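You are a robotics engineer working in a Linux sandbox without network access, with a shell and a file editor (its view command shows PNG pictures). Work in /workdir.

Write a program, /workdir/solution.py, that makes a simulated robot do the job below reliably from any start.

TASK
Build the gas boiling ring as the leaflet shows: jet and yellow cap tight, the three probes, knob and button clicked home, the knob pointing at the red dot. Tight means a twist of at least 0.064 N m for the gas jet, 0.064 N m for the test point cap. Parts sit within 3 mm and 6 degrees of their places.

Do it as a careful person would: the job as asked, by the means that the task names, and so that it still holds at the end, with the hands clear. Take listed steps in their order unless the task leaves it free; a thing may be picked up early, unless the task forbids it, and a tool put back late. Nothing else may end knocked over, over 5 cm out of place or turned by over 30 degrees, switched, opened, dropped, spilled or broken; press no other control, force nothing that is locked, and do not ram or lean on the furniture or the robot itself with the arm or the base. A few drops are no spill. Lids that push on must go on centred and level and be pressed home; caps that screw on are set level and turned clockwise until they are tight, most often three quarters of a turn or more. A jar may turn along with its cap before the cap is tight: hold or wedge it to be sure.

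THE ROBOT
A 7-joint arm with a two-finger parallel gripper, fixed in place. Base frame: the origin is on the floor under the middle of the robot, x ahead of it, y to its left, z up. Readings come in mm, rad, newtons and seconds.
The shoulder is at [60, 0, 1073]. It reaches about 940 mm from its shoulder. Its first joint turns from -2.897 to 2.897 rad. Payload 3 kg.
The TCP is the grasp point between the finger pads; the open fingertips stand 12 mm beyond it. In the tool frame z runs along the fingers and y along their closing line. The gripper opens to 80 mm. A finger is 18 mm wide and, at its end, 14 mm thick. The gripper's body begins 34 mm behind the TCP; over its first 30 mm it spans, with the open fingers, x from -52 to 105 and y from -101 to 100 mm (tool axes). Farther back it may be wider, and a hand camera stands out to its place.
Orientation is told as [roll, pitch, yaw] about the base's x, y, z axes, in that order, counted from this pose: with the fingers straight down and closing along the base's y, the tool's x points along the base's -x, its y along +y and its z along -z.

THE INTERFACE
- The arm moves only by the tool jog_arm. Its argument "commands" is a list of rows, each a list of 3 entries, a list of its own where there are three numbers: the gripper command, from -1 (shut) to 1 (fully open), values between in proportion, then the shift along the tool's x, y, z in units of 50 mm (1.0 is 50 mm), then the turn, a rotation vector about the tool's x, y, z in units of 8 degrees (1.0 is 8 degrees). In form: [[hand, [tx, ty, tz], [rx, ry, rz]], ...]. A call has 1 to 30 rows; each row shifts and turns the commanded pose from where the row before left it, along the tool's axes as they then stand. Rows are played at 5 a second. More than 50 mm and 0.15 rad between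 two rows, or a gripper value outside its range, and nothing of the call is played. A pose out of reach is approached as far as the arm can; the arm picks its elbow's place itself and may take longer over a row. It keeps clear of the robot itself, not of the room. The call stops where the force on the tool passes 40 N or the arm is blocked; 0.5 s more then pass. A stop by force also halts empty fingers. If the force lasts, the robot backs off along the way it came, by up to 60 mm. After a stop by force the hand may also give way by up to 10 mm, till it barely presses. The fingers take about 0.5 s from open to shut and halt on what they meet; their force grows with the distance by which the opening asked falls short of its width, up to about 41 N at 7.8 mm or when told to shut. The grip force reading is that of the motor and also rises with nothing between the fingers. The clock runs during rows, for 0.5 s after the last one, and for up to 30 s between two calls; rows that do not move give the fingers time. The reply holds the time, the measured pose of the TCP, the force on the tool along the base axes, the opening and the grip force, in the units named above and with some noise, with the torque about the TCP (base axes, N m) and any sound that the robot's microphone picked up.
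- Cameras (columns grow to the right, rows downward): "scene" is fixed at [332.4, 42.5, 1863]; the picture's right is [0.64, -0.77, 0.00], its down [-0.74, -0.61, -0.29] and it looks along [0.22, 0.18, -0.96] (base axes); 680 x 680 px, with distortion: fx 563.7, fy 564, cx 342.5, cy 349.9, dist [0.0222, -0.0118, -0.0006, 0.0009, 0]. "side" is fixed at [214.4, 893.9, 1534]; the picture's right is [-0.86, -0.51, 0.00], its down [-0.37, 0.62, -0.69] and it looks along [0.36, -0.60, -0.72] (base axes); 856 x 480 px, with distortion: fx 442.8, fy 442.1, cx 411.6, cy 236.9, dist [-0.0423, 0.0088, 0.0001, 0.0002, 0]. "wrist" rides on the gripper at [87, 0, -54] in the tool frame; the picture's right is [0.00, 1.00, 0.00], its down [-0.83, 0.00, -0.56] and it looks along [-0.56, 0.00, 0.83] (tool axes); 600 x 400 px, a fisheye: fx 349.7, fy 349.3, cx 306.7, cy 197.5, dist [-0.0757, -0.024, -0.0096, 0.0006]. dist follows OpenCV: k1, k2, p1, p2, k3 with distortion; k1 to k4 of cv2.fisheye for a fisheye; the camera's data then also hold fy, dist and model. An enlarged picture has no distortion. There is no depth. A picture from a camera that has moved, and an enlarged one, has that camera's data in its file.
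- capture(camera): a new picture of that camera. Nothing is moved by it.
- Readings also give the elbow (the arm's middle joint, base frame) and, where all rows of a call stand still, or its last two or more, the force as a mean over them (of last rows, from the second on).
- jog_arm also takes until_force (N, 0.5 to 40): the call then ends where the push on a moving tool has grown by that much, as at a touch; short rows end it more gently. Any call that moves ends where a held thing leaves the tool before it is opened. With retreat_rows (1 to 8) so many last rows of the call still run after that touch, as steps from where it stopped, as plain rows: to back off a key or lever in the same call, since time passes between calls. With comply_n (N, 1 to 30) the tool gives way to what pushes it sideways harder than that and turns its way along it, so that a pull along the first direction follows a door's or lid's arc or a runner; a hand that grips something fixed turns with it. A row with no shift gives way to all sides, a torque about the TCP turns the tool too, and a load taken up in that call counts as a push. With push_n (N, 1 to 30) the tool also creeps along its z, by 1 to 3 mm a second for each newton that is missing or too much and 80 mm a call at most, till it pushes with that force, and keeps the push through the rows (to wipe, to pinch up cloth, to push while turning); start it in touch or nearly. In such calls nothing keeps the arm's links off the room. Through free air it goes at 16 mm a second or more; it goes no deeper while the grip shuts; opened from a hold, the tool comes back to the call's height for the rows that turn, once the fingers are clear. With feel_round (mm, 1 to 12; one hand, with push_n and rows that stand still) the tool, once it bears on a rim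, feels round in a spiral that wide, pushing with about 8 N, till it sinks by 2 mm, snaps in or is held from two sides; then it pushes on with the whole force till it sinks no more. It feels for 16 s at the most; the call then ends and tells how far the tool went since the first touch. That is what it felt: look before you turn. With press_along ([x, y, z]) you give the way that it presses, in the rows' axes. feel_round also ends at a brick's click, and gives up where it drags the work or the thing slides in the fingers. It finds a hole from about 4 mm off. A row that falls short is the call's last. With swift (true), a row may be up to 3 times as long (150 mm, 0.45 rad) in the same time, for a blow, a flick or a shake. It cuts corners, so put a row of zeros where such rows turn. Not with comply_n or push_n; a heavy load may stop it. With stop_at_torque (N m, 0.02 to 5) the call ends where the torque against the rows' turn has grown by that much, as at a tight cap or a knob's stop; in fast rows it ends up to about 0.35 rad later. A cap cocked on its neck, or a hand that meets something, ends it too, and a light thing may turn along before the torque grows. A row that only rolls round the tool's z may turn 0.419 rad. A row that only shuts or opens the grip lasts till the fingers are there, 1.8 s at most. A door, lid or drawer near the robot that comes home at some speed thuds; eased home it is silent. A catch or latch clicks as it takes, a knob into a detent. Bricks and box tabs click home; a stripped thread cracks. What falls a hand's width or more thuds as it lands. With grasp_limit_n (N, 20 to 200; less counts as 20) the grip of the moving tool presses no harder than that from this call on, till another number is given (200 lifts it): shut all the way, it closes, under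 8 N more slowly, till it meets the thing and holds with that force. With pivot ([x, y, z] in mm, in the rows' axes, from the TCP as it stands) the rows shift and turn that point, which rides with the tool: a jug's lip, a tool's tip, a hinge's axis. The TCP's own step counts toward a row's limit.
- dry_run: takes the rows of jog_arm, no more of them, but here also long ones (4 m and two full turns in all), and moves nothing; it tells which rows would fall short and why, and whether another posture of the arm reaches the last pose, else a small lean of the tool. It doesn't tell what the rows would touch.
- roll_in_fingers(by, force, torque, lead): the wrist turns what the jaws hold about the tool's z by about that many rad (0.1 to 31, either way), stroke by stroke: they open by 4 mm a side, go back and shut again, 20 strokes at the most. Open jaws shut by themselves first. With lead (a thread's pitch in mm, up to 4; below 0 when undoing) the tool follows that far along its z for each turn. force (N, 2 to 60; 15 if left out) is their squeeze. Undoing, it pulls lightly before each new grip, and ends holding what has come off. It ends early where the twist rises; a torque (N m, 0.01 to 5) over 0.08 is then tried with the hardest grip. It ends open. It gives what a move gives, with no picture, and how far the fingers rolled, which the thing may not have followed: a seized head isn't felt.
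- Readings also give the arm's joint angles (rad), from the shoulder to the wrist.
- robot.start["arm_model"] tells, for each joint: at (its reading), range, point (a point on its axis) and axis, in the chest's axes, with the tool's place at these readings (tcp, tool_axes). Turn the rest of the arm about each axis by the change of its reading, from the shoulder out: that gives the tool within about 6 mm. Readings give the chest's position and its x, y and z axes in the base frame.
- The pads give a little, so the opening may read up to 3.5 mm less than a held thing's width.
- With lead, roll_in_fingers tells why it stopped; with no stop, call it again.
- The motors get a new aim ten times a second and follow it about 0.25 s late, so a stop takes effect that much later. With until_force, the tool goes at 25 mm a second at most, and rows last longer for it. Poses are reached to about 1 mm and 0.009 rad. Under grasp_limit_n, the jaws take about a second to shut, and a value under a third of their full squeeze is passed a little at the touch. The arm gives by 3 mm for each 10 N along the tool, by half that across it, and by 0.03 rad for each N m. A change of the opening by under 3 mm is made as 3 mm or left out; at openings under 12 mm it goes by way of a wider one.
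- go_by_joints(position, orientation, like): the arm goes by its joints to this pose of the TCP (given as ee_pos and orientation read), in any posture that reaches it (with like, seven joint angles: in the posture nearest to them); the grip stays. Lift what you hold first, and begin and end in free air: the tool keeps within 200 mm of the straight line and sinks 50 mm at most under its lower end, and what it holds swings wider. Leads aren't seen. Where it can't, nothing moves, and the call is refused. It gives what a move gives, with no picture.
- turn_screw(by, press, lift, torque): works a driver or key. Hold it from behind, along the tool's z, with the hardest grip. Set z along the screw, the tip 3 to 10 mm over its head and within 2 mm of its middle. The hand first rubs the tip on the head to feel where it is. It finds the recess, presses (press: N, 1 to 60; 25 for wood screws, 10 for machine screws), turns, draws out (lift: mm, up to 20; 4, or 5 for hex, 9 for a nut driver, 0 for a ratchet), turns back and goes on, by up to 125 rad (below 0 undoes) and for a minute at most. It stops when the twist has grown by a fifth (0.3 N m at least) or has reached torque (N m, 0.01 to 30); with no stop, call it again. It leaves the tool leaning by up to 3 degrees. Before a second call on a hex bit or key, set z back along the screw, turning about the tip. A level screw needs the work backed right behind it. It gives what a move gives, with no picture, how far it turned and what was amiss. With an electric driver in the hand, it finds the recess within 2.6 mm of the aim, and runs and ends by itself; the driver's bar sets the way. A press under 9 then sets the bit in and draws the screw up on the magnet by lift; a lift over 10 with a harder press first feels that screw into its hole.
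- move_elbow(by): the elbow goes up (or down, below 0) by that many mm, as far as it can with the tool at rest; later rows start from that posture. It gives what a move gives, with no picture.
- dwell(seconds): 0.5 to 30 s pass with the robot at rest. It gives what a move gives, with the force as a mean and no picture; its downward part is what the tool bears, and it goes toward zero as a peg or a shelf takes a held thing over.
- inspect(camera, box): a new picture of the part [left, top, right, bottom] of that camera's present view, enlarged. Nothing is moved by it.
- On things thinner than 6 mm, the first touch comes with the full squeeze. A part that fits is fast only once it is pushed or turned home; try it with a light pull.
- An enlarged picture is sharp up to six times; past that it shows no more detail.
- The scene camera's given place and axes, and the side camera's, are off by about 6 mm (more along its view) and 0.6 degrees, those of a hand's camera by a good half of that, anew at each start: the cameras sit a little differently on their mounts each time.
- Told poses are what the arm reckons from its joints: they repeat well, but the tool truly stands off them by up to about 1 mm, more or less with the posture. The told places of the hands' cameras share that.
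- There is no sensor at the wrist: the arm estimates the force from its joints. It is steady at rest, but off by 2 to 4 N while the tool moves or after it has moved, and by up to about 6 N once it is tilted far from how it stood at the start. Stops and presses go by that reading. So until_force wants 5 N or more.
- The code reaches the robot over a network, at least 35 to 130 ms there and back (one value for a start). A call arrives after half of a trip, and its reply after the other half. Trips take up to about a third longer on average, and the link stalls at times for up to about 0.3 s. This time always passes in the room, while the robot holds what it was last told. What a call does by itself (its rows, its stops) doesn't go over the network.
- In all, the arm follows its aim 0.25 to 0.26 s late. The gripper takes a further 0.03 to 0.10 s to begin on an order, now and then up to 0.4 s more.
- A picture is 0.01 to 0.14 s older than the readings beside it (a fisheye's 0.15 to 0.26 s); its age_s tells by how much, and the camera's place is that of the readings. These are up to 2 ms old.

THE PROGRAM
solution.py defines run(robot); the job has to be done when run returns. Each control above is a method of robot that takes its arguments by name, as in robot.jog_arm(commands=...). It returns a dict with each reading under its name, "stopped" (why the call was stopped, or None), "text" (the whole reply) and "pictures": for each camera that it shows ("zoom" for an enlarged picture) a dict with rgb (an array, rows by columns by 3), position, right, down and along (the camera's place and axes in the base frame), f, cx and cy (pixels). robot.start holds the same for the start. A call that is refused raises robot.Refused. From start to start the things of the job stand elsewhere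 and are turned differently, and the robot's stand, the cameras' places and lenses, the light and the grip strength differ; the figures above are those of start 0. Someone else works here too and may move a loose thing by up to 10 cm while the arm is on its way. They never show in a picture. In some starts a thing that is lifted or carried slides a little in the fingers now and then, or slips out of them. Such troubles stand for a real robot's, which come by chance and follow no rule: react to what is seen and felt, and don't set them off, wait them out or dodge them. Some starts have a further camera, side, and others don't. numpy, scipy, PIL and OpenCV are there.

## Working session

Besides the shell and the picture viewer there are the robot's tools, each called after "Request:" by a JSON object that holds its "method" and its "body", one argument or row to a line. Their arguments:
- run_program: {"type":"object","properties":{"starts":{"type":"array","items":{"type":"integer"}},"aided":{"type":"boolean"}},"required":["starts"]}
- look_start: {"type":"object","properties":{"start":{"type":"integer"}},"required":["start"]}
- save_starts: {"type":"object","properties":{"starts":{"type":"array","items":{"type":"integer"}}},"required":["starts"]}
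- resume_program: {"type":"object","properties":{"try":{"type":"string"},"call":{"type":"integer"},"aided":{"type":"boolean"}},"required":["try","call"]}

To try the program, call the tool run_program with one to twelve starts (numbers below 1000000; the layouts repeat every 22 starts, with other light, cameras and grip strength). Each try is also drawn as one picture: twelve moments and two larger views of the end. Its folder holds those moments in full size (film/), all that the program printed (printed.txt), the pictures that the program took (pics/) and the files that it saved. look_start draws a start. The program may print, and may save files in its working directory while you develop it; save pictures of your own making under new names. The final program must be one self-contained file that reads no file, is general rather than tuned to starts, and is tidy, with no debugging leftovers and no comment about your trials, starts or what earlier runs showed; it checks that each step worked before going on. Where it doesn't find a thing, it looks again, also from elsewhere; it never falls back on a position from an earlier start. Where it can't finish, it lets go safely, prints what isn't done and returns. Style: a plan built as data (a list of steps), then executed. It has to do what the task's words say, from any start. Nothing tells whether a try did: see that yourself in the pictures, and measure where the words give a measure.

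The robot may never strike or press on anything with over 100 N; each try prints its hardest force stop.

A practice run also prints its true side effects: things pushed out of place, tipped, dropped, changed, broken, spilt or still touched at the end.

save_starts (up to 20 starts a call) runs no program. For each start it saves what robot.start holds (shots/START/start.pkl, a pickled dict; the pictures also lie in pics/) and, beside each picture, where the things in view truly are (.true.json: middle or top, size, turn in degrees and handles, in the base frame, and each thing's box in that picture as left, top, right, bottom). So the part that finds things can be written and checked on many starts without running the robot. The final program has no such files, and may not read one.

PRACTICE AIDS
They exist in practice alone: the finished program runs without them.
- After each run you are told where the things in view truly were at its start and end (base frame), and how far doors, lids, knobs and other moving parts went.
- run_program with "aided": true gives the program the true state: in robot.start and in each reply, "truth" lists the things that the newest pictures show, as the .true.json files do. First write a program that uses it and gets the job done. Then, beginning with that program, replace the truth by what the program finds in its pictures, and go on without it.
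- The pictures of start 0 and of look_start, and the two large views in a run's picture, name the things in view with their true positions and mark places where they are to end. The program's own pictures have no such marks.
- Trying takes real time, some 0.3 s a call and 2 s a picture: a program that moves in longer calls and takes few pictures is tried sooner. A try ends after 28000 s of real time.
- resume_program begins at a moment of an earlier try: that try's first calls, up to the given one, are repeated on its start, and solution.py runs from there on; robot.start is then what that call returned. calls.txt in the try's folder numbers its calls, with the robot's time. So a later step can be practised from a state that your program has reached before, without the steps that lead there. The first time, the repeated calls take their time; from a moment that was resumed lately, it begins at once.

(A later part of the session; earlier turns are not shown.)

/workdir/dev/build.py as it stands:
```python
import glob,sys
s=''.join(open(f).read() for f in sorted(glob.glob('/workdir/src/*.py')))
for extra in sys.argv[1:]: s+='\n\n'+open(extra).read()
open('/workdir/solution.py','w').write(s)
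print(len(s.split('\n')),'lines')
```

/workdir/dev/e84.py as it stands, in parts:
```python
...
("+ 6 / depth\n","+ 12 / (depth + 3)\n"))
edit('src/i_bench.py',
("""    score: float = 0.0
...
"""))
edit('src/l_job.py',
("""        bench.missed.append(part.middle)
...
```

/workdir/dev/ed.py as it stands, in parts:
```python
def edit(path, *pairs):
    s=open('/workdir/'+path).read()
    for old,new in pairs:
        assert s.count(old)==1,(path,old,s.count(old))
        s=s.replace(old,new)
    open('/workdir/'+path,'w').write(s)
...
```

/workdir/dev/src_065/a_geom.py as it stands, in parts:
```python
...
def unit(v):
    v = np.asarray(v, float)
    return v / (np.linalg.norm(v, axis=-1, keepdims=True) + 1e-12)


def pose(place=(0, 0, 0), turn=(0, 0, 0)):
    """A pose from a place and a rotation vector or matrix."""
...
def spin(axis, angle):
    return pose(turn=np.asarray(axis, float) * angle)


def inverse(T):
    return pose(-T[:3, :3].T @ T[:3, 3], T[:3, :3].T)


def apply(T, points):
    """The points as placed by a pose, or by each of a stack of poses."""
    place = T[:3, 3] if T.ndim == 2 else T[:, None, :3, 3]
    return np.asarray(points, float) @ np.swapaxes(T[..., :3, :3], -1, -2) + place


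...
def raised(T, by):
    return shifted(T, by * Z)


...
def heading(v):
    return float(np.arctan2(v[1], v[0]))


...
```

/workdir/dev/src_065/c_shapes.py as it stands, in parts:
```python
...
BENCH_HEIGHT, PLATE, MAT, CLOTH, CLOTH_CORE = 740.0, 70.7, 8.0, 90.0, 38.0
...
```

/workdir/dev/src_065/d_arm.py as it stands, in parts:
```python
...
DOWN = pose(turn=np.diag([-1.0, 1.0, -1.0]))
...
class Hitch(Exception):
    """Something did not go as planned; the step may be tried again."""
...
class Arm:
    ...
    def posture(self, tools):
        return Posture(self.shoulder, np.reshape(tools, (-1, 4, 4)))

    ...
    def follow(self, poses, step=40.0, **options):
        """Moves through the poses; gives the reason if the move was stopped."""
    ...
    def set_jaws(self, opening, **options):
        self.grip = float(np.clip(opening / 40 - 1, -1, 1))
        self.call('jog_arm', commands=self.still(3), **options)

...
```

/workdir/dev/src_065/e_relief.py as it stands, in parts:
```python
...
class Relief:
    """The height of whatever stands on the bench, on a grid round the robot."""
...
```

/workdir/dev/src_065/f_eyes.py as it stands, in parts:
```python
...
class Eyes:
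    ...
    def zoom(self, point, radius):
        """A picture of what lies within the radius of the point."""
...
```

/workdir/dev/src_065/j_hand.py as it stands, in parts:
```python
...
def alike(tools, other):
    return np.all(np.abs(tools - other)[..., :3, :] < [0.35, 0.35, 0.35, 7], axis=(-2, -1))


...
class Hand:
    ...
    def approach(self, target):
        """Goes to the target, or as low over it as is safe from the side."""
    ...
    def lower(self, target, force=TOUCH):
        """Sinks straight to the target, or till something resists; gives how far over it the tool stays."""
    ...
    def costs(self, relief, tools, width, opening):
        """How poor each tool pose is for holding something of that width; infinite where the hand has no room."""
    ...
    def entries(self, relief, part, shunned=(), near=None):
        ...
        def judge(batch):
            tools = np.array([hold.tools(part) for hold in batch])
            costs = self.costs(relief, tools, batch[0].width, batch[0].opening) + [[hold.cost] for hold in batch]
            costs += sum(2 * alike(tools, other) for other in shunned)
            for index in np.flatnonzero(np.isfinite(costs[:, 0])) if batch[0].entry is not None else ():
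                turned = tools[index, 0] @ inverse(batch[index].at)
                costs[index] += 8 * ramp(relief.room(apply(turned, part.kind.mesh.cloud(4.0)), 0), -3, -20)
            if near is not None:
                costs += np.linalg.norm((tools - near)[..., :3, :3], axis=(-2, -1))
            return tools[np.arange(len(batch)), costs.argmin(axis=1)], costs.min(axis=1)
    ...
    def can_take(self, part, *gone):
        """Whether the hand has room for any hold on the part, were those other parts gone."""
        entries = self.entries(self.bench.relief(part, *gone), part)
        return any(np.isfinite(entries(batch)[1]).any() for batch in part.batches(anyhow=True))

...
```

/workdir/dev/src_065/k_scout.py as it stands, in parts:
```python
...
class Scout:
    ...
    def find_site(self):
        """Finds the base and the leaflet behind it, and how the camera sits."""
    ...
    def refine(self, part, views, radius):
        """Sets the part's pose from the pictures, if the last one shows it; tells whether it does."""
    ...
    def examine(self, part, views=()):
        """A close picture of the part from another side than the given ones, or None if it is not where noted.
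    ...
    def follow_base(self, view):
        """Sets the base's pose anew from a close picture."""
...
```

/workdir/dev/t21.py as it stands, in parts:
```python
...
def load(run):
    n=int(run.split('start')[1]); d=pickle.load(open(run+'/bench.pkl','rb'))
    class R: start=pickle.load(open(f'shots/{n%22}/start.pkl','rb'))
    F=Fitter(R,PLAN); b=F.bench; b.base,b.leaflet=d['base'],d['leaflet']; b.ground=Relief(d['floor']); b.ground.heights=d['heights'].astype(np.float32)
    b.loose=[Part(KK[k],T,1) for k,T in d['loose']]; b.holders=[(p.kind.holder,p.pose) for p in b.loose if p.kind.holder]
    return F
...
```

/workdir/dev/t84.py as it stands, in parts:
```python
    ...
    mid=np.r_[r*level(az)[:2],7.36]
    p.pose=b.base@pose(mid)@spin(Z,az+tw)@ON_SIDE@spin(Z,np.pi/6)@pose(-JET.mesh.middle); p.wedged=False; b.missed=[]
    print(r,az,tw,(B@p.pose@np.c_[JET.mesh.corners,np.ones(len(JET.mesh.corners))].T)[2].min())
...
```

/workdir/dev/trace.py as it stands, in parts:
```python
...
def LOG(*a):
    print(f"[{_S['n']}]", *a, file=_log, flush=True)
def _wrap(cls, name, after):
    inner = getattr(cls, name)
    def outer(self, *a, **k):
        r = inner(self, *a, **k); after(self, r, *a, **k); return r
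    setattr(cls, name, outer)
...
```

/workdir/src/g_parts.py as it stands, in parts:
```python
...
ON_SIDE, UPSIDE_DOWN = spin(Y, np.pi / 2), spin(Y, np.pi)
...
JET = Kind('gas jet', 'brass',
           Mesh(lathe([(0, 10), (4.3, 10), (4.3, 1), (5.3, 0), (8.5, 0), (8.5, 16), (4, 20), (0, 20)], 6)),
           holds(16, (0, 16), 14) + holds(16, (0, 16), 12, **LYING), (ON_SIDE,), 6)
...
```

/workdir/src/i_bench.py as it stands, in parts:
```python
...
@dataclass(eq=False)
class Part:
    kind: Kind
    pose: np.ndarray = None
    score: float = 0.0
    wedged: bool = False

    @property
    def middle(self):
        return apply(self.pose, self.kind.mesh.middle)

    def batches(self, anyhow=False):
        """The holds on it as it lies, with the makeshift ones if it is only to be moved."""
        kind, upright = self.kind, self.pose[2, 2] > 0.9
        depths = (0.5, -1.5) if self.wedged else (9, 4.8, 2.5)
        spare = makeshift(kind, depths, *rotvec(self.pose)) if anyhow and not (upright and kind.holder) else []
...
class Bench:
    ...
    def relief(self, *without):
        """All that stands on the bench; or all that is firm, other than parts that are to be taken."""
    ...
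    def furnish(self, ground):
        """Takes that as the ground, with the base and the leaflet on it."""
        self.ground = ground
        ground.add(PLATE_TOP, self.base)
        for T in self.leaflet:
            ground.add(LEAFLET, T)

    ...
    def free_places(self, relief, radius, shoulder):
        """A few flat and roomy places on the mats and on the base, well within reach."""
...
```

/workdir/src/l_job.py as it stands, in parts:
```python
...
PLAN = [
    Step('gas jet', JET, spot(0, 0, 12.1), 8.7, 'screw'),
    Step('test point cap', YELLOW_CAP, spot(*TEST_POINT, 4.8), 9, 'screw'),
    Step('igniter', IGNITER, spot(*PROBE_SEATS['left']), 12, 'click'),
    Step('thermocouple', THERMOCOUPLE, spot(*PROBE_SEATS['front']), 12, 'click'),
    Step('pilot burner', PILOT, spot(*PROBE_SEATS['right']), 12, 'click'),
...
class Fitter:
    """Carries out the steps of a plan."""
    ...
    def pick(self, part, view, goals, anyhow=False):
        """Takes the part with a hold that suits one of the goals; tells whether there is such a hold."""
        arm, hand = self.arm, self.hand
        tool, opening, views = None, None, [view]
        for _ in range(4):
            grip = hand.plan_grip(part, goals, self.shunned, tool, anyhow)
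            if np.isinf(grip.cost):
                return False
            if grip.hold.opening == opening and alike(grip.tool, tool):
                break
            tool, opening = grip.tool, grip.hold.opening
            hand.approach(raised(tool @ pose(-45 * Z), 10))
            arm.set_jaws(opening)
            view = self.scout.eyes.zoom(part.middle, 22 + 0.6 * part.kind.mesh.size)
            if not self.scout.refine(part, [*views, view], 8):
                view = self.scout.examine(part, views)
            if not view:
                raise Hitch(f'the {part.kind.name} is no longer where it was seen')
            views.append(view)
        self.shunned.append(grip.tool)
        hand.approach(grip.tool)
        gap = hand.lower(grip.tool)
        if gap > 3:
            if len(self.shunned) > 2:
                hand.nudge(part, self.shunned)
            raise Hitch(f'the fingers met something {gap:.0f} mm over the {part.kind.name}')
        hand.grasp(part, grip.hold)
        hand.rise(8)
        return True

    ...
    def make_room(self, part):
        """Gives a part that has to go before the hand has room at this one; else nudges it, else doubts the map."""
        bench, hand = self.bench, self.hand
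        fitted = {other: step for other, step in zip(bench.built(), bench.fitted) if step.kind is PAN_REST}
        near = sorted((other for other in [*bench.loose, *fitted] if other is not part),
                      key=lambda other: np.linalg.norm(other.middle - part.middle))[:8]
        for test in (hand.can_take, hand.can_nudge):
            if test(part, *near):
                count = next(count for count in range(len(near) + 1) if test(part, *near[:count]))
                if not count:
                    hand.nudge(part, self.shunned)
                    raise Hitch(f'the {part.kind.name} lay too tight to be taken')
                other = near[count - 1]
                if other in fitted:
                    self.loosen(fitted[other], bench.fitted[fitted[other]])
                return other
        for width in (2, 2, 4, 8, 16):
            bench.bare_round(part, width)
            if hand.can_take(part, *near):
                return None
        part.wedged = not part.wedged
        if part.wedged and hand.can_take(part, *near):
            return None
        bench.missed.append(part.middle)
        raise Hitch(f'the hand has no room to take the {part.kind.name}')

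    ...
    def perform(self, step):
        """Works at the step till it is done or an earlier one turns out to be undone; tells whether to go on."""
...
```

```bash
cd /workdir; grep -n "" runs/066_start124/trace.txt | cut -c1-200 | awk -F: '$1>285 && $1<=331' | cut -d: -f2- ; cat src/d_arm.py | sed -n 1,159p
```

```text
[263]   plan cost 33.7 at [-14.4  -2.   14.9] hold lean 68 tool x [ 0.9 -0.  -0.4] z [-0.4  0.  -0.9]
[266]   refine gas jet True 0.54 at [597.7 276.  819.4] tilt 90
[266]   plan none
[266] HITCH no hold takes the gas jet to its seat
[268]   RECOVERED False
[268]   REVIEWED ['gas jet', 'test point cap', 'igniter']
[270]   refine gas jet True 0.59 at [596.4 275.9 819.4] tilt 90
[270]   plan none
[270]   HALT [609.1 152.2 811.5] [0. 0. 1.]
[270]   plan cost 33.9 at [-14.4  -2.   14.9] hold lean 68 tool x [ 0.9 -0.  -0.4] z [-0.4  0.  -0.9]
[273]   refine gas jet True 0.57 at [597.4 276.  819.4] tilt 90
[273]   plan none
[275]   refine gas jet True 0.60 at [596.3 276.1 819.4] tilt 90
[275]   plan none
[275]   HALT [609.1 152.2 811.5] [0. 0. 1.]
[275]   plan cost 34.0 at [-14.4  -2.   14.9] hold lean 68 tool x [ 0.9 -0.  -0.4] z [-0.4 -0.  -0.9]
[278]   refine gas jet True 0.52 at [595.1 276.3 817.4] tilt 91
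[278]   plan none
[280]   refine gas jet True 0.59 at [596.4 276.  819.4] tilt 90
[280]   plan none
[280]   HALT [594.2 331.6 811.3] [0. 0. 1.]
[280]   plan cost 33.0 at [-14.4  -2.1  14.8] hold lean 69 tool x [ 0.9 -0.  -0.4] z [-0.4  0.  -0.9]
[283]   refine gas jet True 0.55 at [597.6 276.1 819.4] tilt 90
[283]   plan cost 33.0 at [-14.4  -1.9  14.7] hold lean 69 tool x [ 0.9 -0.  -0.4] z [-0.4  0.  -0.9]
[288]   lower -0.0 [-0.8 -0. ] F [-0.2, 0.9, 3.1]
[289] HITCH the fingers shut on 0.0 mm, not on the gas jet
[291]   RECOVERED False
[291]   REVIEWED ['gas jet', 'test point cap', 'igniter']
[293]   refine gas jet True 0.62 at [595.5 274.5 819. ] tilt 90
[293]   plan none
[293]   HALT [609.1 152.2 811.5] [0. 0. 1.]
[293]   plan cost 34.5 at [-14.4  -1.8  15.3] hold lean 67 tool x [ 0.9 -0.  -0.4] z [-0.4 -0.  -0.9]
[296]   refine gas jet True 0.60 at [595.1 274.6 818.3] tilt 90
[296]   plan none
[298]   refine gas jet True 0.62 at [595.1 274.3 818.4] tilt 90
[298]   plan none
[298]   HALT [609.1 152.2 811.5] [0. 0. 1.]
[298]   plan cost 35.0 at [-14.4  -1.8  15.3] hold lean 67 tool x [ 0.9 -0.  -0.4] z [-0.4  0.  -0.9]
[301]   refine gas jet True 0.55 at [594.7 274.5 817.8] tilt 90
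[301]   plan none
[303]   refine gas jet True 0.62 at [594.7 274.2 818.3] tilt 90
[303]   plan none
[310]     jog_arm {'until_force': 7.0} [573.4, 288.1, 833.1] F [-2.8, 0.6, 2.2] w 0.0 ['stopped in row 4: touch']
[310]   lower 3.6 [0.2 0.3] F [-2.8, 0.6, 2.2]
[314]   NUDGED [613.5 267.2 818.3]
[314] HITCH the gas jet lay too tight to be taken


# ---------------------------------------------------------------- the arm

DOWN = pose(turn=np.diag([-1.0, 1.0, -1.0]))
UPPER_ARM, FOREARM, WRIST_ASIDE, WRIST_ALONG = 326.6, 392.8, 88.0, 207.0
ROW_MM, ROW_RAD = 50.0, np.radians(8)
EASY_JOINTS = [-0.3, 0.0, 2.4, 0.0, 1.0, 0.0]


class Hitch(Exception):
    """Something did not go as planned; the step may be tried again."""


class Posture:
    """How the arm stands, elbow up, for each of a stack of tool poses."""

    def __init__(self, shoulder, tools):
        x, y, z, place = np.moveaxis(tools[:, :3], -1, 0)
        hub = place - WRIST_ALONG * z - shoulder
        hinge = np.cross(Z, unit(hub * [1, 1, 0]))
        for _ in range(12):
            aside = unit(np.cross(z, hinge))
            wrist = hub - WRIST_ASIDE * aside
            span, out = np.linalg.norm(wrist, axis=1), unit(wrist * [1, 1, 0])
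            bend = np.arccos(np.clip((span ** 2 + FOREARM ** 2 - UPPER_ARM ** 2) / (2 * span * FOREARM), -1, 1))
            slope = (np.arcsin(wrist[:, 2] / span) - bend - 0.212)[:, None]
            fore, side = out * np.cos(slope) + Z * np.sin(slope), np.cross(Z, out)
            square = np.cross(fore, z)
            hinge = unit(0.15 * hinge + square * np.where(dot(square, side) < 0, -1, 1)[:, None])
        self.azimuth = np.arctan2(out[:, 1], out[:, 0])
        self.roll = wrapped(np.arctan2(dot(y, aside), -dot(x, aside)) + 0.785) - 0.785
        nod = np.arctan2(dot(square, hinge), dot(fore, z))
        twist = np.arccos(np.clip(dot(side, hinge), -1, 1))
        rolled = np.abs(self.roll + 0.785) + 0.2 * twist
        loads = np.array([ramp(span, 660, 717), ramp(span, 330, 225), ramp(rolled, 2.15, 2.75),
                          ramp(nod, 0.5, -0.5), ramp(nod, 2.4, 3.05), ramp(twist, 0.9, 1.7)])
        self.strain = np.where(loads.max(axis=0) < 1, np.sum(loads ** 2, axis=0), np.inf)
        joints = [wrist + across * hinge - back * fore for across in (-70, 0, 70) for back in (0, 110, 220)]
        self.joints = shoulder + np.stack(joints + [hub, (hub + wrist) / 2], axis=1)


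class Arm:
    """The robot's controls, in terms of tool poses."""

    def __init__(self, robot):
        self.robot, self.reading, self.grip, self.clicked, self.wound = robot, robot.start, 1.0, False, False
        self.shoulder = np.add(robot.start['chest position'], robot.start['arm_model']['point'][0])

    @property
    def tool(self):
        turn = Rotation.from_euler('xyz', self.reading['orientation']).as_matrix()
        return pose(self.reading['ee_pos'], turn) @ DOWN

    @property
    def opening(self):
        return self.reading['grip_width']

    def posture(self, tools):
        return Posture(self.shoulder, np.reshape(tools, (-1, 4, 4)))

    def call(self, control, **arguments):
        try:
            reply = getattr(self.robot, control)(**arguments)
        except self.robot.Refused as refusal:
            self.reading = self.robot.dwell(seconds=0.5)
            raise Hitch(f'{control} was refused: {refusal}') from refusal
        if 'ee_pos' in reply:
            self.reading = reply
            self.wound |= 'out of reach' in reply['text']
        heard = ' '.join(line for line in reply['text'].splitlines() if line.startswith('heard'))
        self.clicked = (self.clicked or 'snap' in heard or 'click' in heard) and 'pop' not in heard
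        return reply

    def still(self, count):
        return [[self.grip, [0, 0, 0], [0, 0, 0]]] * count

    def rows(self, poses, step=40.0, turn=0.13):
        """The rows that lead from where the tool stands through the poses."""
        rows, last = [], self.tool
        for target in poses:
            change = inverse(last) @ target
            shift, rotation = change[:3, 3], rotvec(change)
            count = int(max(np.linalg.norm(shift) / step, np.linalg.norm(rotation) / turn)) + 1
            for i in range(count):
                along = pose(turn=rotation * i / count)[:3, :3].T @ shift / count
                rows.append([self.grip, (along / ROW_MM).tolist(), (rotation / count / ROW_RAD).tolist()])
            last = target
        return rows

    def follow(self, poses, step=40.0, **options):
        """Moves through the poses; gives the reason if the move was stopped."""
        rows = self.rows(poses, step) + self.still(2)
        for first in range(0, len(rows), 30):
            stopped = self.call('jog_arm', commands=rows[first:first + 30], **options)['stopped']
            if stopped:
                return stopped
        return None

    def move(self, *poses, step=40.0):
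        stopped = self.follow(poses, step)
        if stopped:
            raise Hitch(f'the arm was stopped: {stopped}')

    def set_jaws(self, opening, **options):
        self.grip = float(np.clip(opening / 40 - 1, -1, 1))
        self.call('jog_arm', commands=self.still(3), **options)

    def lift_elbow(self):
        """Brings the elbow back up where it has sunk to one side."""
        if abs(self.reading['joint angles'][2]) > 0.8:
            self.wound |= abs(self.call('move_elbow', by=200)['joint angles'][2]) > 1.5

    def tool_at(self, joints):
        """Roughly where the tool stands at those joint angles."""
        start, model = self.robot.start, self.robot.start['arm_model']
        T = pose(start['chest position'], np.transpose(start['chest axes']))
        for angle, point, axis in zip(joints - model['at'], model['point'], model['axis']):
            T = T @ pose(point) @ spin(axis, angle) @ inverse(pose(point))
        return T @ pose(model['tcp'], np.transpose(model['tool_axes']))

    def hoisted(self, joints):
        """Those joint angles, with the shoulder's changed so as to bring a low tool up to the shoulder's height."""
        choices = joints + np.linspace(-0.5, 0.5, 21)[:, None] * np.eye(7)[1]
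        return min(choices, key=lambda choice: abs(choice[1] - joints[1])
                   + max(self.shoulder[2] - self.tool_at(choice)[2, 3], 0) / 100)

    def unwind(self):
        """Lifts the hand high, and takes an arm that has run into its joints' ends back to an easy posture."""
        self.follow([raised(self.tool, max((self.shoulder - self.tool[:3, 3])[2], 0))], 25)
        least, most = np.transpose(self.robot.start['arm_model']['range'])
        first = np.clip(self.reading['joint angles'], least + 0.1, most - 0.1)
        last = [heading(self.tool[:3, 3] - self.shoulder), *EASY_JOINTS]
        for joints in map(self.hoisted, np.linspace(first, last, 2 + int(np.abs(last - first).max() / 0.5))):
            tool = self.tool_at(joints)
            turn = Rotation.from_matrix((tool @ DOWN)[:3, :3]).as_euler('xyz').tolist()
            try:
                self.call('go_by_joints', position=tool[:3, 3].tolist(), orientation=turn, like=joints.tolist())
            except Hitch:
                self.follow([tool])
        self.wound = False

    def between(self, start, end, step, turn):
        """Poses on the way from one to another: round the shoulder, and rolling the way that the last joint allows."""
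        def swivel(angle):
            return pose(self.shoulder, angle * Z) @ pose(-self.shoulder)

        ends = self.posture([start, end])
        sweep, allowed = np.diff(ends.azimuth)[0], np.diff(ends.roll)[0]
        last = swivel(-sweep) @ end
        lean = rotvec(swing(start[:3, 2], last[:3, 2]))
        roll = allowed + wrapped(rotvec(inverse(pose(turn=lean) @ start) @ last)[2] - allowed)
        count = max(apart(start, end) * (1 + sweep ** 2 / 16) / step, (np.linalg.norm(lean) + abs(roll - sweep)) / turn)
        poses = []
        for share in np.linspace(0, 1, int(count) + 2):
            T = pose(turn=lean * share) @ start @ spin(Z, roll * share)
            T[:3, 3] = start[:3, 3] + share * (last - start)[:3, 3]
            poses.append(swivel(sweep * share) @ T)
        return np.array(poses)
```

```bash
cd /workdir; cat > dev/x84.py <<'E'
def _run(robot):
    robot.start = {**robot.start, **robot.dwell(seconds=0.5), 'pictures': robot.capture(camera='wrist')['pictures']}
    F = Fitter(robot, PLAN); b, h, arm = F.bench, F.hand, F.arm
    F.scout.find_site()
    b.furnish(Relief(b.base[2, 3] - PLATE + MAT))
    m = np.array([596.3, 276.0, 819.0]); r = unit((m - b.base[:3, 3]) * [1, 1, 0])
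    p = Part(JET, pose(m) @ spin(Z, heading(r) + np.pi / 2) @ ON_SIDE @ pose(-JET.mesh.middle), 0.6); b.loose.append(p)
    v = F.scout.examine(p); F.scout.follow_base(v)
    LOG('in base', apply(inverse(b.base), p.middle), (inverse(b.base) @ p.pose)[:3, 2], repr((inverse(b.base) @ p.pose).round(3).tolist()))
    for attempt in range(2):
        side = unit(np.cross(p.pose[:3, 2], Z)); side *= np.sign(side @ r)
        tools = np.array([pose(np.r_[p.middle[:2], b.base[2, 3] + 12 + 5] + 2 * side, (heading(side) + a) * Z) @ DOWN for a in (np.pi / 2, -np.pi / 2)])
        tool = tools[np.argmin(arm.posture(tools).strain)]
        h.approach(raised(tool, 45)); arm.set_jaws(26)
        F.scout.refine(p, [v, F.scout.eyes.zoom(p.middle, 40)], 8)
        tool[:2, 3] = (p.middle + 2 * side)[:2]
        h.approach(tool); gap = h.lower(tool)
        arm.set_jaws(0); LOG('shut', gap, arm.opening, arm.reading['force'])
        arm.follow([raised(arm.tool, 20)], 6); LOG('lifted', arm.opening)
        F.scout.eyes.zoom(arm.tool[:3, 3], 60)
        if arm.opening > 5: break
        v = F.scout.examine(p)
E
python dev/build.py dev/trace.py dev/x84.py
```

```text
2601 lines
```

Request:
{"method": "resume_program", "body": {
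  "try": "065_start124",
  "call": 46
}}

```text
start 124: the program ran to its end; ended at 225 s after 45 calls; force stops 1, the hardest at 40 N; side effects: ring jet is still touched; picture: runs/067_start124/film.png
truly, at the start (base frame, mm): gas boiling ring middle [610.0, 244.0, 788.0], turned -86.0 degrees; spill ring middle [664.0, 553.0, 757.0], turned -123.0 degrees; burner body middle [452.0, 662.0, 770.0], turned 93.0 degrees; flame ring middle [433.0, 566.0, 756.0], turned 153.0 degrees; burner cap middle [459.0, 456.0, 756.0], turned 82.0 degrees; pan rest middle [688.0, 40.0, 787.0], turned -4.0 degrees; pan rest middle [684.0, -20.0, 787.0], turned -4.0 degrees; pan rest middle [680.0, -80.0, 787.0], turned -4.0 degrees; pan rest middle [676.0, -140.0, 787.0], turned -4.0 degrees; knob bezel middle [423.0, -20.0, 749.0], turned 82.0 degrees; gas jet middle [634.0, -248.0, 747.0], turned 27.0 degrees; igniter middle [586.0, -14.0, 774.0], turned -94.0 degrees; thermocouple middle [582.0, -69.0, 776.0], turned -94.0 degrees; pilot burner middle [589.0, 41.0, 773.0], turned -94.0 degrees; gas knob middle [502.0, -10.0, 762.0], turned -103.0 degrees; spark button middle [526.0, -91.0, 756.0], turned -94.0 degrees
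truly, at the end (base frame, mm): gas boiling ring middle [610.0, 245.0, 788.0], turned -86.0 degrees; spill ring middle [664.0, 553.0, 757.0], turned -123.0 degrees; burner body middle [452.0, 662.0, 770.0], turned 93.0 degrees; flame ring middle [433.0, 566.0, 756.0], turned 153.0 degrees; burner cap middle [459.0, 456.0, 756.0], turned 82.0 degrees; pan rest middle [688.0, 40.0, 787.0], turned -4.0 degrees; pan rest middle [684.0, -20.0, 787.0], turned -4.0 degrees; pan rest middle [680.0, -80.0, 787.0], turned -4.0 degrees; pan rest middle [676.0, -140.0, 787.0], turned -4.0 degrees; knob bezel middle [423.0, -20.0, 749.0], turned 82.0 degrees; gas jet middle [595.0, 278.0, 838.0], turned -22.0 degrees; igniter middle [586.0, -14.0, 774.0], turned -94.0 degrees; thermocouple middle [582.0, -69.0, 776.0], turned -94.0 degrees; pilot burner middle [589.0, 41.0, 773.0], turned -94.0 degrees; gas knob middle [502.0, -10.0, 762.0], turned -103.0 degrees; spark button middle [526.0, -91.0, 756.0], turned -94.0 degrees
```

```bash
cd /workdir; cut -c1-260 runs/067_start124/trace.txt
```

```text
[1] MEMORY 141
[4] find_base [692.5 155.4 803.9] 0.07
[5] MEMORY 217
[6] find_base [623.6 242.4 810. ] 0.45
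[7] MEMORY 238
[8] find_base [623.2 242.4 810.2] 0.44
[17] calibrate [625.7 243.9 811.6] [-1.   1.1  2.6] [-3.3  1.1 -0.2] 0.42
[19]   refine gas jet True 0.64 at [595.9 276.  819.6] tilt 90
[19]      base 0.59 [ 0.3 -0.2  0.1]
[19] in base [-34.7 -27.4   7.9] [-0.4  0.9 -0. ] [[-0.001, -0.902, -0.432, -30.387], [-0.002, -0.432, 0.902, -36.39], [-1.0, 0.002, -0.002, 7.877], [0.0, 0.0, 0.0, 1.0]]
[20] MEMORY 286
[22]   refine gas jet True 0.46 at [595.2 275.8 819.6] tilt 90
[27]     jog_arm {'until_force': 7.0} [594.8, 277.0, 830.5] F [0.4, -0.6, 1.0] w 26.4 ['stopped in row 5: touch']
[27]   lower 1.8 [ 0.7 -0.5] F [0.4, -0.6, 1.0]
[28]     jog_arm {} [596.0, 277.8, 837.0] F [1.1, -1.9, 0.5] w 0.0 ['stopped in row 1: the force on the tool passed its limit at 40 N (the readings are from after the stop)']
[28] shut 1.7580649374407358 0.0 [1.1, -1.9, 0.5]
[29] lifted 0.0
[32]   refine gas jet True 0.63 at [596.1 276.4 819.6] tilt 90
[35]   refine gas jet True 0.49 at [595.5 276.2 819.6] tilt 90
[36] MEMORY 317
[40]   lower 0.6 [0.3 0.6] F [0.1, 1.0, 1.5]
[41] shut 0.5580649374406903 13.9 [2.2, -0.6, 3.2]
[42] lifted 13.9
```

```bash
cd /workdir; cp dev/src_065/*.py src/; cat > dev/e85.py <<'E'
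from ed import edit
edit('src/i_bench.py',
("""class Part:
    kind: Kind
    pose: np.ndarray = None
    score: float = 0.0
""","""class Part:
    \"\"\"A part and how surely it is seen; at a wedged one, the fingers may land on something early by the slack.\"\"\"
    kind: Kind
    pose: np.ndarray = None
    score: float = 0.0
    slack: float = 0.0
"""))
edit('src/j_hand.py',
("""            costs = self.costs(relief, tools, batch[0].width, batch[0].opening) + [[hold.cost] for hold in batch]
            costs += sum(2 * alike(tools, other) for other in shunned)
""","""            costs = self.costs(relief, raised(tools, part.slack), batch[0].width, batch[0].opening)
            costs += np.array([[hold.cost] for hold in batch]) + sum(2 * alike(tools, other) for other in shunned)
"""))
edit('src/l_job.py',
("        if gap > 3:\n            if len(self.shunned) > 2:","        if gap > max(part.slack, 3):\n            if len(self.shunned) > 2:"),
("""        bench.missed.append(part.middle)
        raise Hitch(f'the hand has no room to take""","""        part.slack = 4.5
        if hand.can_take(part, *near):
            return None
        bench.missed.append(part.middle)
        raise Hitch(f'the hand has no room to take"""))
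E
PYTHONPATH=dev python dev/e85.py; grep -n "def raised" -A6 src/a_geom.py; python dev/build.py
sed -i 's/p.wedged=False/p.slack=0/; s/^for r,az,tw in .*/for r,az,tw in ((44.2,-2.473,1.35),(43,-2.36,1.57),(38,-2.36,1.57),(30,-2.36,1.57),(43,-0.78,1.8),(36,-2.36,0.8),(36,-2.36,0)):/' dev/t84.py
sed -i "s/        H=T('halt'.*/        H=np.array([resting(JET,np.eye(4),q,b.relief(p))@t for q in b.free_places(b.relief(p),20,F.arm.shoulder)[:1] for t in TURNS]); T('direct',lambda:desc(h.plan_grip(p,F.goals(s)))); T('any',lambda:desc(best_grip(p.batches(True),h.entries(b.relief(p),p),lambda q:0)))/" dev/t84.py
PYTHONPATH=dev:$PYTHONPATH timeout 200 python dev/t84.py
```

```text
49:def raised(T, by):
50-    return shifted(T, by * Z)
51-
52-
53-def apart(A, B):
54-    return float(np.linalg.norm(A[:3, 3] - B[:3, 3]))
55-
2463 lines
44.2 -2.473 1.35 -0.001215932167825784
   can_take 1.8s False
   room 5.4s None
   can_take 0.3s True
   direct 3.5s (inf, None)
   any 0.4s (np.float64(23.1), (np.float32(20.0), 14, array([-32.3, -32.9,  17.7]), array([-0.14,  0.4 , -0.91]), array([ 0.95,  0.32, -0.  ])))
   grip anyhow 2.3s (inf, None)
43 -2.36 1.57 -0.0012159321678266721
   can_take 1.7s False
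   room 6.1s None
   can_take 0.4s True
   direct 3.8s (inf, None)
   any 0.6s (np.float64(24.5), (np.float32(20.0), 14, array([-28.2, -35.2,  17.7]), array([ 0.13, -0.4 , -0.91]), array([-0.95, -0.32,  0.  ])))
   grip anyhow 2.6s (inf, None)
38 -2.36 1.57 -0.0012159321678266721
   can_take 0.4s False
   room 6.1s None
   can_take 0.3s True
   direct 3.9s (inf, None)
   any 0.3s (np.float64(25.1), (np.float32(20.0), 14, array([-24.7, -31.7,  17.7]), array([ 0.13, -0.4 , -0.91]), array([-0.95, -0.32,  0.  ])))
   grip anyhow 1.8s (inf, None)
30 -2.36 1.57 -0.0012159321678266721
   can_take 0.4s False
   room 5.5s None
   can_take 0.3s True
   direct 3.4s (inf, None)
   any 0.6s (np.float64(25.7), (np.float32(24.0), 14, array([-22.7, -22. ,  17.7]), array([-0.08, -0.42, -0.91]), array([-0.98,  0.2 ,  0.  ])))
   grip anyhow 2.1s (inf, None)
43 -0.78 1.8 -0.0012159321677120971
   can_take 1.8s False
   room 5.7s None
   can_take 0.1s True
   direct 3.9s (inf, None)
   any 0.4s (np.float64(22.9), (np.float32(20.0), 14, array([ 27. , -36.3,  17.7]), array([-0.19, -0.38, -0.91]), array([-0.9 ,  0.44,  0.  ])))
   grip anyhow 2.5s (inf, None)
36 -2.36 0.8 -0.001215932167825784
   can_take 1.9s False
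   room 4.8s None
   can_take 0.1s True
   direct 3.3s (inf, None)
   any 0.2s (np.float64(21.9), (np.float32(20.0), 14, array([-25.5, -27.3,  17.7]), array([ 0.03, -0.42, -0.91]), array([-1.  , -0.06,  0.  ])))
   grip anyhow 2.3s (inf, None)
36 -2.36 0 -0.0012159321678266721
   can_take 1.7s False
   room 6.6s None
   can_take 0.5s True
   direct 4.2s (inf, None)
   any 0.6s (np.float64(25.7), (np.float32(24.0), 14, array([-23.8, -22.3,  17.7]), array([-0.08, -0.42, -0.91]), array([-0.98,  0.2 ,  0.  ])))
   grip anyhow 2.1s (inf, None)
```

```bash
cd /workdir; python - <<'E'
import pickle,numpy as np
d=pickle.load(open('runs/066_start124/bench.pkl','rb'))
L=[(n,np.round(T,4).tolist()) for n,T in d['loose']]
open('dev/x85.py','w').write('LOOSE = '+repr(L)+'''
class Enough(BaseException): pass
def _cap(self, r, *a, **k):
    if time.time() - _t0 > 480: raise Enough()
_wrap(Arm, 'call', _cap)
def _run(robot):
    robot.start = {**robot.start, **robot.dwell(seconds=0.5), 'pictures': robot.capture(camera='wrist')['pictures']}
    F = Fitter(robot, PLAN); b, h, arm = F.bench, F.hand, F.arm
    F.scout.find_site()
    b.furnish(Relief(b.base[2, 3] - PLATE + MAT))
    kinds = {s.kind.name: s.kind for s in PLAN}
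    b.loose = [Part(kinds[n], np.array(T), 0.6) for n, T in LOOSE]
    try: F.perform(PLAN[0])
    except Enough: LOG('ENOUGH')
''')
print([ (n,np.round(T)[:3,3]) for n,T in L if n=='gas jet'])
E
python dev/build.py dev/trace.py dev/x85.py
```

```text
[]
2591 lines
```

Request:
{"method": "resume_program", "body": {
  "try": "065_start124",
  "call": 46
}}

```text
start 124: the program ran to its end; ended at 432 s after 98 calls; force stops 0; side effects: none; picture: runs/068_start124/film.png
truly, at the start (base frame, mm): gas boiling ring middle [610.0, 244.0, 788.0], turned -86.0 degrees; spill ring middle [664.0, 553.0, 757.0], turned -123.0 degrees; burner body middle [452.0, 662.0, 770.0], turned 93.0 degrees; flame ring middle [433.0, 566.0, 756.0], turned 153.0 degrees; burner cap middle [459.0, 456.0, 756.0], turned 82.0 degrees; pan rest middle [688.0, 40.0, 787.0], turned -4.0 degrees; pan rest middle [684.0, -20.0, 787.0], turned -4.0 degrees; pan rest middle [680.0, -80.0, 787.0], turned -4.0 degrees; pan rest middle [676.0, -140.0, 787.0], turned -4.0 degrees; knob bezel middle [423.0, -20.0, 749.0], turned 82.0 degrees; gas jet middle [634.0, -248.0, 747.0], turned 27.0 degrees; igniter middle [586.0, -14.0, 774.0], turned -94.0 degrees; thermocouple middle [582.0, -69.0, 776.0], turned -94.0 degrees; pilot burner middle [589.0, 41.0, 773.0], turned -94.0 degrees; gas knob middle [502.0, -10.0, 762.0], turned -103.0 degrees; spark button middle [526.0, -91.0, 756.0], turned -94.0 degrees
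truly, at the end (base frame, mm): gas boiling ring middle [610.0, 244.0, 788.0], turned -86.0 degrees; spill ring middle [664.0, 553.0, 757.0], turned -123.0 degrees; burner body middle [452.0, 662.0, 770.0], turned 93.0 degrees; flame ring middle [433.0, 566.0, 756.0], turned 153.0 degrees; burner cap middle [459.0, 456.0, 756.0], turned 82.0 degrees; pan rest middle [688.0, 40.0, 787.0], turned -4.0 degrees; pan rest middle [684.0, -20.0, 787.0], turned -4.0 degrees; pan rest middle [680.0, -80.0, 787.0], turned -4.0 degrees; pan rest middle [676.0, -140.0, 787.0], turned -4.0 degrees; knob bezel middle [423.0, -20.0, 749.0], turned 82.0 degrees; gas jet middle [595.0, 277.0, 817.0], turned -60.0 degrees; igniter middle [586.0, -14.0, 774.0], turned -94.0 degrees; thermocouple middle [582.0, -69.0, 776.0], turned -94.0 degrees; pilot burner middle [589.0, 41.0, 773.0], turned -94.0 degrees; gas knob middle [502.0, -10.0, 762.0], turned -103.0 degrees; spark button middle [526.0, -91.0, 756.0], turned -94.0 degrees
gas jet: no hold takes the gas jet to its seat
gas jet: no hold takes the gas jet to its seat
gas jet: no hold takes the gas jet to its seat
gas jet: no hold takes the gas jet to its seat
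gas jet: no hold takes the gas jet to its seat
gas jet: no hold takes the gas jet to its seat
gas jet: no hold takes the gas jet to its seat
gas jet: no hold takes the gas jet to its seat
gas jet: no hold takes the gas jet to its seat
gas jet: no hold takes the gas jet to its seat
gas jet: no hold takes the gas jet to its seat
gas jet: no hold takes the gas jet to its seat
gas jet: no hold takes the gas jet to its seat
gas jet: no hold takes the gas jet to its seat
gas jet: no hold takes the gas jet to its seat
gas jet: no hold takes the gas jet to its seat
```

```bash
cd /workdir; cut -c1-230 runs/068_start124/trace.txt
```

```text
[1] MEMORY 142
[4] find_base [692.7 155.8 803. ] 0.08
[5] MEMORY 218
[6] find_base [623.8 242.8 809.9] 0.45
[7] MEMORY 238
[8] find_base [623.6 242.2 810. ] 0.45
[17] calibrate [625.5 243.8 811.5] [-1.   1.   2.6] [-3.   1.4  0.1] 0.42
[27] find_parts 24s wanted 1 found 3
[27]       gas jet 0.53 at [596.5 276.1 819.9] tilt 91
[27]       gas jet 0.36 at [578.1 236.6 824.3] tilt 21
[27]       gas jet 0.33 at [630.7 204.  819.8] tilt 90
[28] MEMORY 317
[30]   refine gas jet True 0.68 at [595.9 275.5 819.5] tilt 91
[31] MEMORY 351
[32]   refine gas jet False 0.36 at [578.1 236.6 824.3] tilt 21
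[34]   refine gas jet True 0.59 at [596.7 276.1 819.5] tilt 90
[34]   plan none
[34]   NEIGHBOUR of gas jet is None None
[36]   refine gas jet True 0.60 at [596.6 276.  819.5] tilt 89
[36]   plan none
[36] HITCH no hold takes the gas jet to its seat
[38]   RECOVERED False
[38]   REVIEWED ['gas jet', 'test point cap', 'igniter']
[40]   refine gas jet True 0.59 at [596.5 276.1 819.5] tilt 90
[40]   plan none
[40] HITCH no hold takes the gas jet to its seat
[42]   RECOVERED False
[42]   REVIEWED ['gas jet', 'test point cap', 'igniter']
[44]   refine gas jet True 0.60 at [596.4 276.1 819.5] tilt 90
[44]   plan none
[44] HITCH no hold takes the gas jet to its seat
[46]   RECOVERED False
[46]   REVIEWED ['gas jet', 'test point cap', 'igniter']
[48]   refine gas jet True 0.58 at [596.4 276.  819.5] tilt 90
[48]   plan none
[48] HITCH no hold takes the gas jet to its seat
[50]   RECOVERED False
[50]   REVIEWED ['gas jet', 'test point cap', 'igniter']
[52]   refine gas jet True 0.59 at [596.6 275.9 819.5] tilt 89
[52]   plan none
[52] HITCH no hold takes the gas jet to its seat
[54]   RECOVERED False
[54]   REVIEWED ['gas jet', 'test point cap', 'igniter']
[56]   refine gas jet True 0.58 at [596.6 276.  819.5] tilt 89
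[56]   plan none
[56] HITCH no hold takes the gas jet to its seat
[58]   RECOVERED False
[58]   REVIEWED ['gas jet', 'test point cap', 'igniter']
[60]   refine gas jet True 0.60 at [596.4 276.1 819.5] tilt 89
[60]   plan none
[60] HITCH no hold takes the gas jet to its seat
[61] MEMORY 369
[62]   RECOVERED False
[62]   REVIEWED ['gas jet', 'test point cap', 'igniter']
[64]   refine gas jet True 0.60 at [596.5 275.9 819.5] tilt 90
[64]   plan none
[64] HITCH no hold takes the gas jet to its seat
[66]   RECOVERED False
[66]   REVIEWED ['gas jet', 'test point cap', 'igniter']
[68]   refine gas jet True 0.58 at [596.4 276.1 819.5] tilt 90
[68]   plan none
[68] HITCH no hold takes the gas jet to its seat
[70]   RECOVERED False
[70]   REVIEWED ['gas jet', 'test point cap', 'igniter']
[72]   refine gas jet True 0.59 at [596.5 276.  819.5] tilt 90
[72]   plan none
[72] HITCH no hold takes the gas jet to its seat
[74]   RECOVERED False
[74]   REVIEWED ['gas jet', 'test point cap', 'igniter']
[76]   refine gas jet True 0.59 at [596.6 276.  819.5] tilt 90
[76]   plan none
[76] HITCH no hold takes the gas jet to its seat
[78]   RECOVERED False
[78]   REVIEWED ['gas jet', 'test point cap', 'igniter']
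[80]   refine gas jet True 0.58 at [596.5 276.  819.5] tilt 89
[80]   plan none
[80] HITCH no hold takes the gas jet to its seat
[82]   RECOVERED False
[82]   REVIEWED ['gas jet', 'test point cap', 'igniter']
[84]   refine gas jet True 0.59 at [596.5 275.9 819.5] tilt 89
[84]   plan none
[84] HITCH no hold takes the gas jet to its seat
[86]   RECOVERED False
[86]   REVIEWED ['gas jet', 'test point cap', 'igniter']
[88]   refine gas jet True 0.59 at [596.4 276.1 819.5] tilt 89
[88]   plan none
[88] HITCH no hold takes the gas jet to its seat
[90]   RECOVERED False
[90]   REVIEWED ['gas jet', 'test point cap', 'igniter']
[92]   refine gas jet True 0.60 at [596.4 276.1 819.6] tilt 90
[92]   plan none
[92] HITCH no hold takes the gas jet to its seat
[94]   RECOVERED False
[94]   REVIEWED ['gas jet', 'test point cap', 'igniter']
[96]   refine gas jet True 0.61 at [596.5 275.9 819.5] tilt 90
[96]   plan none
[96] HITCH no hold takes the gas jet to its seat
[96] STEP gas jet False clock 432 real 408
```

```bash
cd /workdir; python - <<'E'
s=open('dev/x85.py').read()
s=s.replace("    b.furnish(Relief(b.base[2, 3] - PLATE + MAT))\n","    g = Relief(b.base[2, 3] - PLATE); g.heights += MAT; b.furnish(g)\n")
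s=s.replace("    try: F.perform","    b.loose.append(Part(JET, b.base @ np.array([[-0.001, -0.902, -0.432, -30.387], [-0.002, -0.432, 0.902, -36.39], [-1.0, 0.002, -0.002, 7.877], [0.0, 0.0, 0.0, 1.0]]), 0.6))\n    LOG(b.free_places(b.relief(), 20, arm.shoulder))\n    try: F.perform").replace('> 480','> 420')
open('dev/x85.py','w').write(s)
E
python dev/build.py dev/trace.py dev/x85.py
```

```text
2593 lines
```

Request:
{"method": "resume_program", "body": {
  "try": "065_start124",
  "call": 46
}}

```text
start 124: the program ran to its end; ended at 481 s after 99 calls; force stops 0; side effects: none; picture: runs/069_start124/film.png
truly, at the start (base frame, mm): gas boiling ring middle [610.0, 244.0, 788.0], turned -86.0 degrees; spill ring middle [664.0, 553.0, 757.0], turned -123.0 degrees; burner body middle [452.0, 662.0, 770.0], turned 93.0 degrees; flame ring middle [433.0, 566.0, 756.0], turned 153.0 degrees; burner cap middle [459.0, 456.0, 756.0], turned 82.0 degrees; pan rest middle [688.0, 40.0, 787.0], turned -4.0 degrees; pan rest middle [684.0, -20.0, 787.0], turned -4.0 degrees; pan rest middle [680.0, -80.0, 787.0], turned -4.0 degrees; pan rest middle [676.0, -140.0, 787.0], turned -4.0 degrees; knob bezel middle [423.0, -20.0, 749.0], turned 82.0 degrees; gas jet middle [634.0, -248.0, 747.0], turned 27.0 degrees; igniter middle [586.0, -14.0, 774.0], turned -94.0 degrees; thermocouple middle [582.0, -69.0, 776.0], turned -94.0 degrees; pilot burner middle [589.0, 41.0, 773.0], turned -94.0 degrees; gas knob middle [502.0, -10.0, 762.0], turned -103.0 degrees; spark button middle [526.0, -91.0, 756.0], turned -94.0 degrees
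truly, at the end (base frame, mm): gas boiling ring middle [610.0, 244.0, 788.0], turned -86.0 degrees; spill ring middle [664.0, 553.0, 757.0], turned -123.0 degrees; burner body middle [452.0, 662.0, 770.0], turned 93.0 degrees; flame ring middle [433.0, 566.0, 756.0], turned 153.0 degrees; burner cap middle [459.0, 456.0, 756.0], turned 82.0 degrees; pan rest middle [688.0, 40.0, 787.0], turned -4.0 degrees; pan rest middle [684.0, -20.0, 787.0], turned -4.0 degrees; pan rest middle [680.0, -80.0, 787.0], turned -4.0 degrees; pan rest middle [676.0, -140.0, 787.0], turned -4.0 degrees; knob bezel middle [423.0, -20.0, 749.0], turned 82.0 degrees; gas jet middle [625.0, 245.0, 832.0], turned 48.0 degrees; igniter middle [586.0, -14.0, 774.0], turned -94.0 degrees; thermocouple middle [582.0, -69.0, 776.0], turned -94.0 degrees; pilot burner middle [589.0, 41.0, 773.0], turned -94.0 degrees; gas knob middle [502.0, -10.0, 762.0], turned -103.0 degrees; spark button middle [526.0, -91.0, 756.0], turned -94.0 degrees
gas jet: the fingers shut on 0.0 mm, not on the gas jet
gas jet: the fingers shut on 0.0 mm, not on the gas jet
gas jet: the fingers shut on 0.0 mm, not on the gas jet
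```

```bash
cd /workdir; cut -c1-230 runs/069_start124/trace.txt
```

```text
[1] MEMORY 141
[3] find_base [574.8 142.6 821.7] 0.08
[4] MEMORY 222
[5] find_base [623.6 242.6 809.8] 0.45
[6] MEMORY 248
[7] find_base [623.9 242.2 810.8] 0.45
[15] calibrate [625.7 243.9 811.1] [-0.6  1.3  3. ] [-2.3 -0.4  1.1] 0.41
[15] [array([ 520.2, -246.1,  748.4]), array([541.9, 237.1, 811.2]), array([ 607.5, -209.1,  748.4]), array([ 453.2, -161.2,  748.4]), array([608.9, 152.2, 811.2]), array([ 541.7, -139.1,  748.4])]
[17]   refine gas jet True 0.63 at [595.9 276.3 819.2] tilt 91
[17]   plan none
[17]   NEIGHBOUR of gas jet is None None
[18] MEMORY 302
[19]   refine gas jet True 0.65 at [595.8 276.  819.1] tilt 91
[19]   plan none
[19]   HALT [608.9 152.2 811.2] [0. 0. 1.]
[19]   plan cost 27.6 at [-10.5  -3.4  13.8] hold lean 61 tool x [ 0.8 -0.  -0.6] z [-0.6  0.  -0.8]
[20] MEMORY 325
[23]   refine gas jet True 0.43 at [596.  275.8 819.1] tilt 90
[23]   plan cost 27.3 at [-10.5  -3.4  13.9] hold lean 60 tool x [ 0.8 -0.  -0.6] z [-0.6  0.  -0.8]
[24] MEMORY 360
[28]     jog_arm {'until_force': 7.0} [601.5, 274.6, 833.2] F [-1.0, 0.7, 3.3] w 38.4 ['stopped in row 4: touch']
[28]   lower 3.7 [ 0.3 -0.2] F [-1.0, 0.7, 3.3]
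[29] HITCH the fingers shut on 0.0 mm, not on the gas jet
[31]   RECOVERED False
[31]   REVIEWED ['gas jet', 'test point cap', 'igniter']
[33]   refine gas jet True 0.56 at [592.8 273.  819.1] tilt 90
[33]   plan none
[33]   HALT [608.9 152.2 811.2] [0. 0. 1.]
[33]   plan cost 29.9 at [-10.6  -2.6  14.9] hold lean 50 tool x [-0.7 -0.2  0.7] z [-0.7 -0.2 -0.7]
[37]   refine gas jet True 0.67 at [592.7 273.6 819.1] tilt 90
[37]   plan cost 29.0 at [-10.6   0.5  15.9] hold lean 46 tool x [-0.5 -0.5  0.7] z [-0.5 -0.5 -0.7]
[38] MEMORY 377
[40]   refine gas jet True 0.75 at [592.6 273.8 819.1] tilt 90
[40]   plan cost 28.3 at [-10.6   0.4  15.9] hold lean 46 tool x [-0.5 -0.5  0.7] z [-0.5 -0.5 -0.7]
[41] MEMORY 420
[45]     jog_arm {'until_force': 7.0} [597.2, 277.8, 833.0] F [-2.1, -0.1, 0.8] w 22.9 ['stopped in row 4: touch']
[45]   lower 3.4 [ 0.3 -0.1] F [-2.1, -0.1, 0.8]
[46] HITCH the fingers shut on 0.0 mm, not on the gas jet
[48]   RECOVERED False
[48]   REVIEWED ['gas jet', 'test point cap', 'igniter']
[50]   refine gas jet True 0.58 at [591.7 271.6 819.1] tilt 90
[50]   plan none
[50]   HALT [608.9 152.2 811.2] [0. 0. 1.]
[50]   plan cost 29.9 at [-10.6  -2.8  14.6] hold lean 51 tool x [-0.7 -0.2  0.7] z [-0.7 -0.2 -0.7]
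[53]   refine gas jet True 0.69 at [592.8 272.  819.1] tilt 90
[53]   plan cost 29.5 at [-10.6  -2.6  14.7] hold lean 51 tool x [-0.7 -0.2  0.7] z [-0.7 -0.2 -0.7]
[58]     jog_arm {'until_force': 7.0} [597.6, 272.9, 832.9] F [-3.0, 0.5, 2.1] w 34.1 ['stopped in row 4: touch']
[58]   lower 3.1 [-0.4 -0.1] F [-3.0, 0.5, 2.1]
[59] HITCH the fingers shut on 0.0 mm, not on the gas jet
[61]   RECOVERED False
[61]   REVIEWED ['gas jet', 'test point cap', 'igniter']
[63]   refine gas jet True 0.52 at [585.2 264.6 819.1] tilt 90
[63]   plan cost 9.2 at [-10.    0.   16.5] hold lean 40 tool x [-0.1 -0.6  0.8] z [-0.1 -0.8 -0.6]
[66]   refine gas jet True 0.64 at [585.6 265.4 819.2] tilt 92
[66]   plan cost 9.0 at [-10.   -0.   16.5] hold lean 40 tool x [-0.1 -0.6  0.8] z [-0.1 -0.8 -0.6]
[71]   lower 0.4 [ 0.3 -0.7] F [-2.7, 0.8, 0.8]
[72]   grasp 13.6/16 gap 16 skew 0.0 [ 0.2  1.  21.5]
[76]   gauge [ 1.4 -1.   1.5] [-0.4 -0.   0.3] 0.27 0.50 n30 at [627.2 244.5 864.8] tilt 1
[76]      base 0.40 [ 0.2 -0.9 -0.2]
[81]   lower -0.4 [-0.4 -0.4] F [0.0, 1.4, 2.4]
[82]   gauge [-0.1 -0.4  0.1] [-0. -0.  0.] 0.34 0.45 n30 at [625.7 242.8 846.3] tilt 0
[82]      base 0.39 [-0.2  0.2 -0.2]
[85]     jog_arm {'until_force': 7.0} [629.7, 231.5, 844.6] F [0.1, 0.3, 3.6] w 13.3 ['stopped in row 6: touch']
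[85]   lower 4.9 [0.1 1.3] F [0.1, 0.3, 3.6]
[85]   offered [-1.2  0.2  2.8]
[90]      base 0.51 [0.1 0.5 0. ]
[95]   lower -0.4 [-0.8 -0.4] F [-0.3, -0.1, 1.3]
[96]     roll_in_fingers {} [625.8, 244.4, 837.8] F [0.2, -0.1, -1.2] w 24.5 ['stopped: the twist at the wrist rose to the torque asked for']
[97]     roll_in_fingers {} [626.0, 244.4, 837.7] F [-0.1, 0.5, 0.5] w 24.5 ['stopped: the twist at the wrist rose to the torque asked for']
[97] ENOUGH
```

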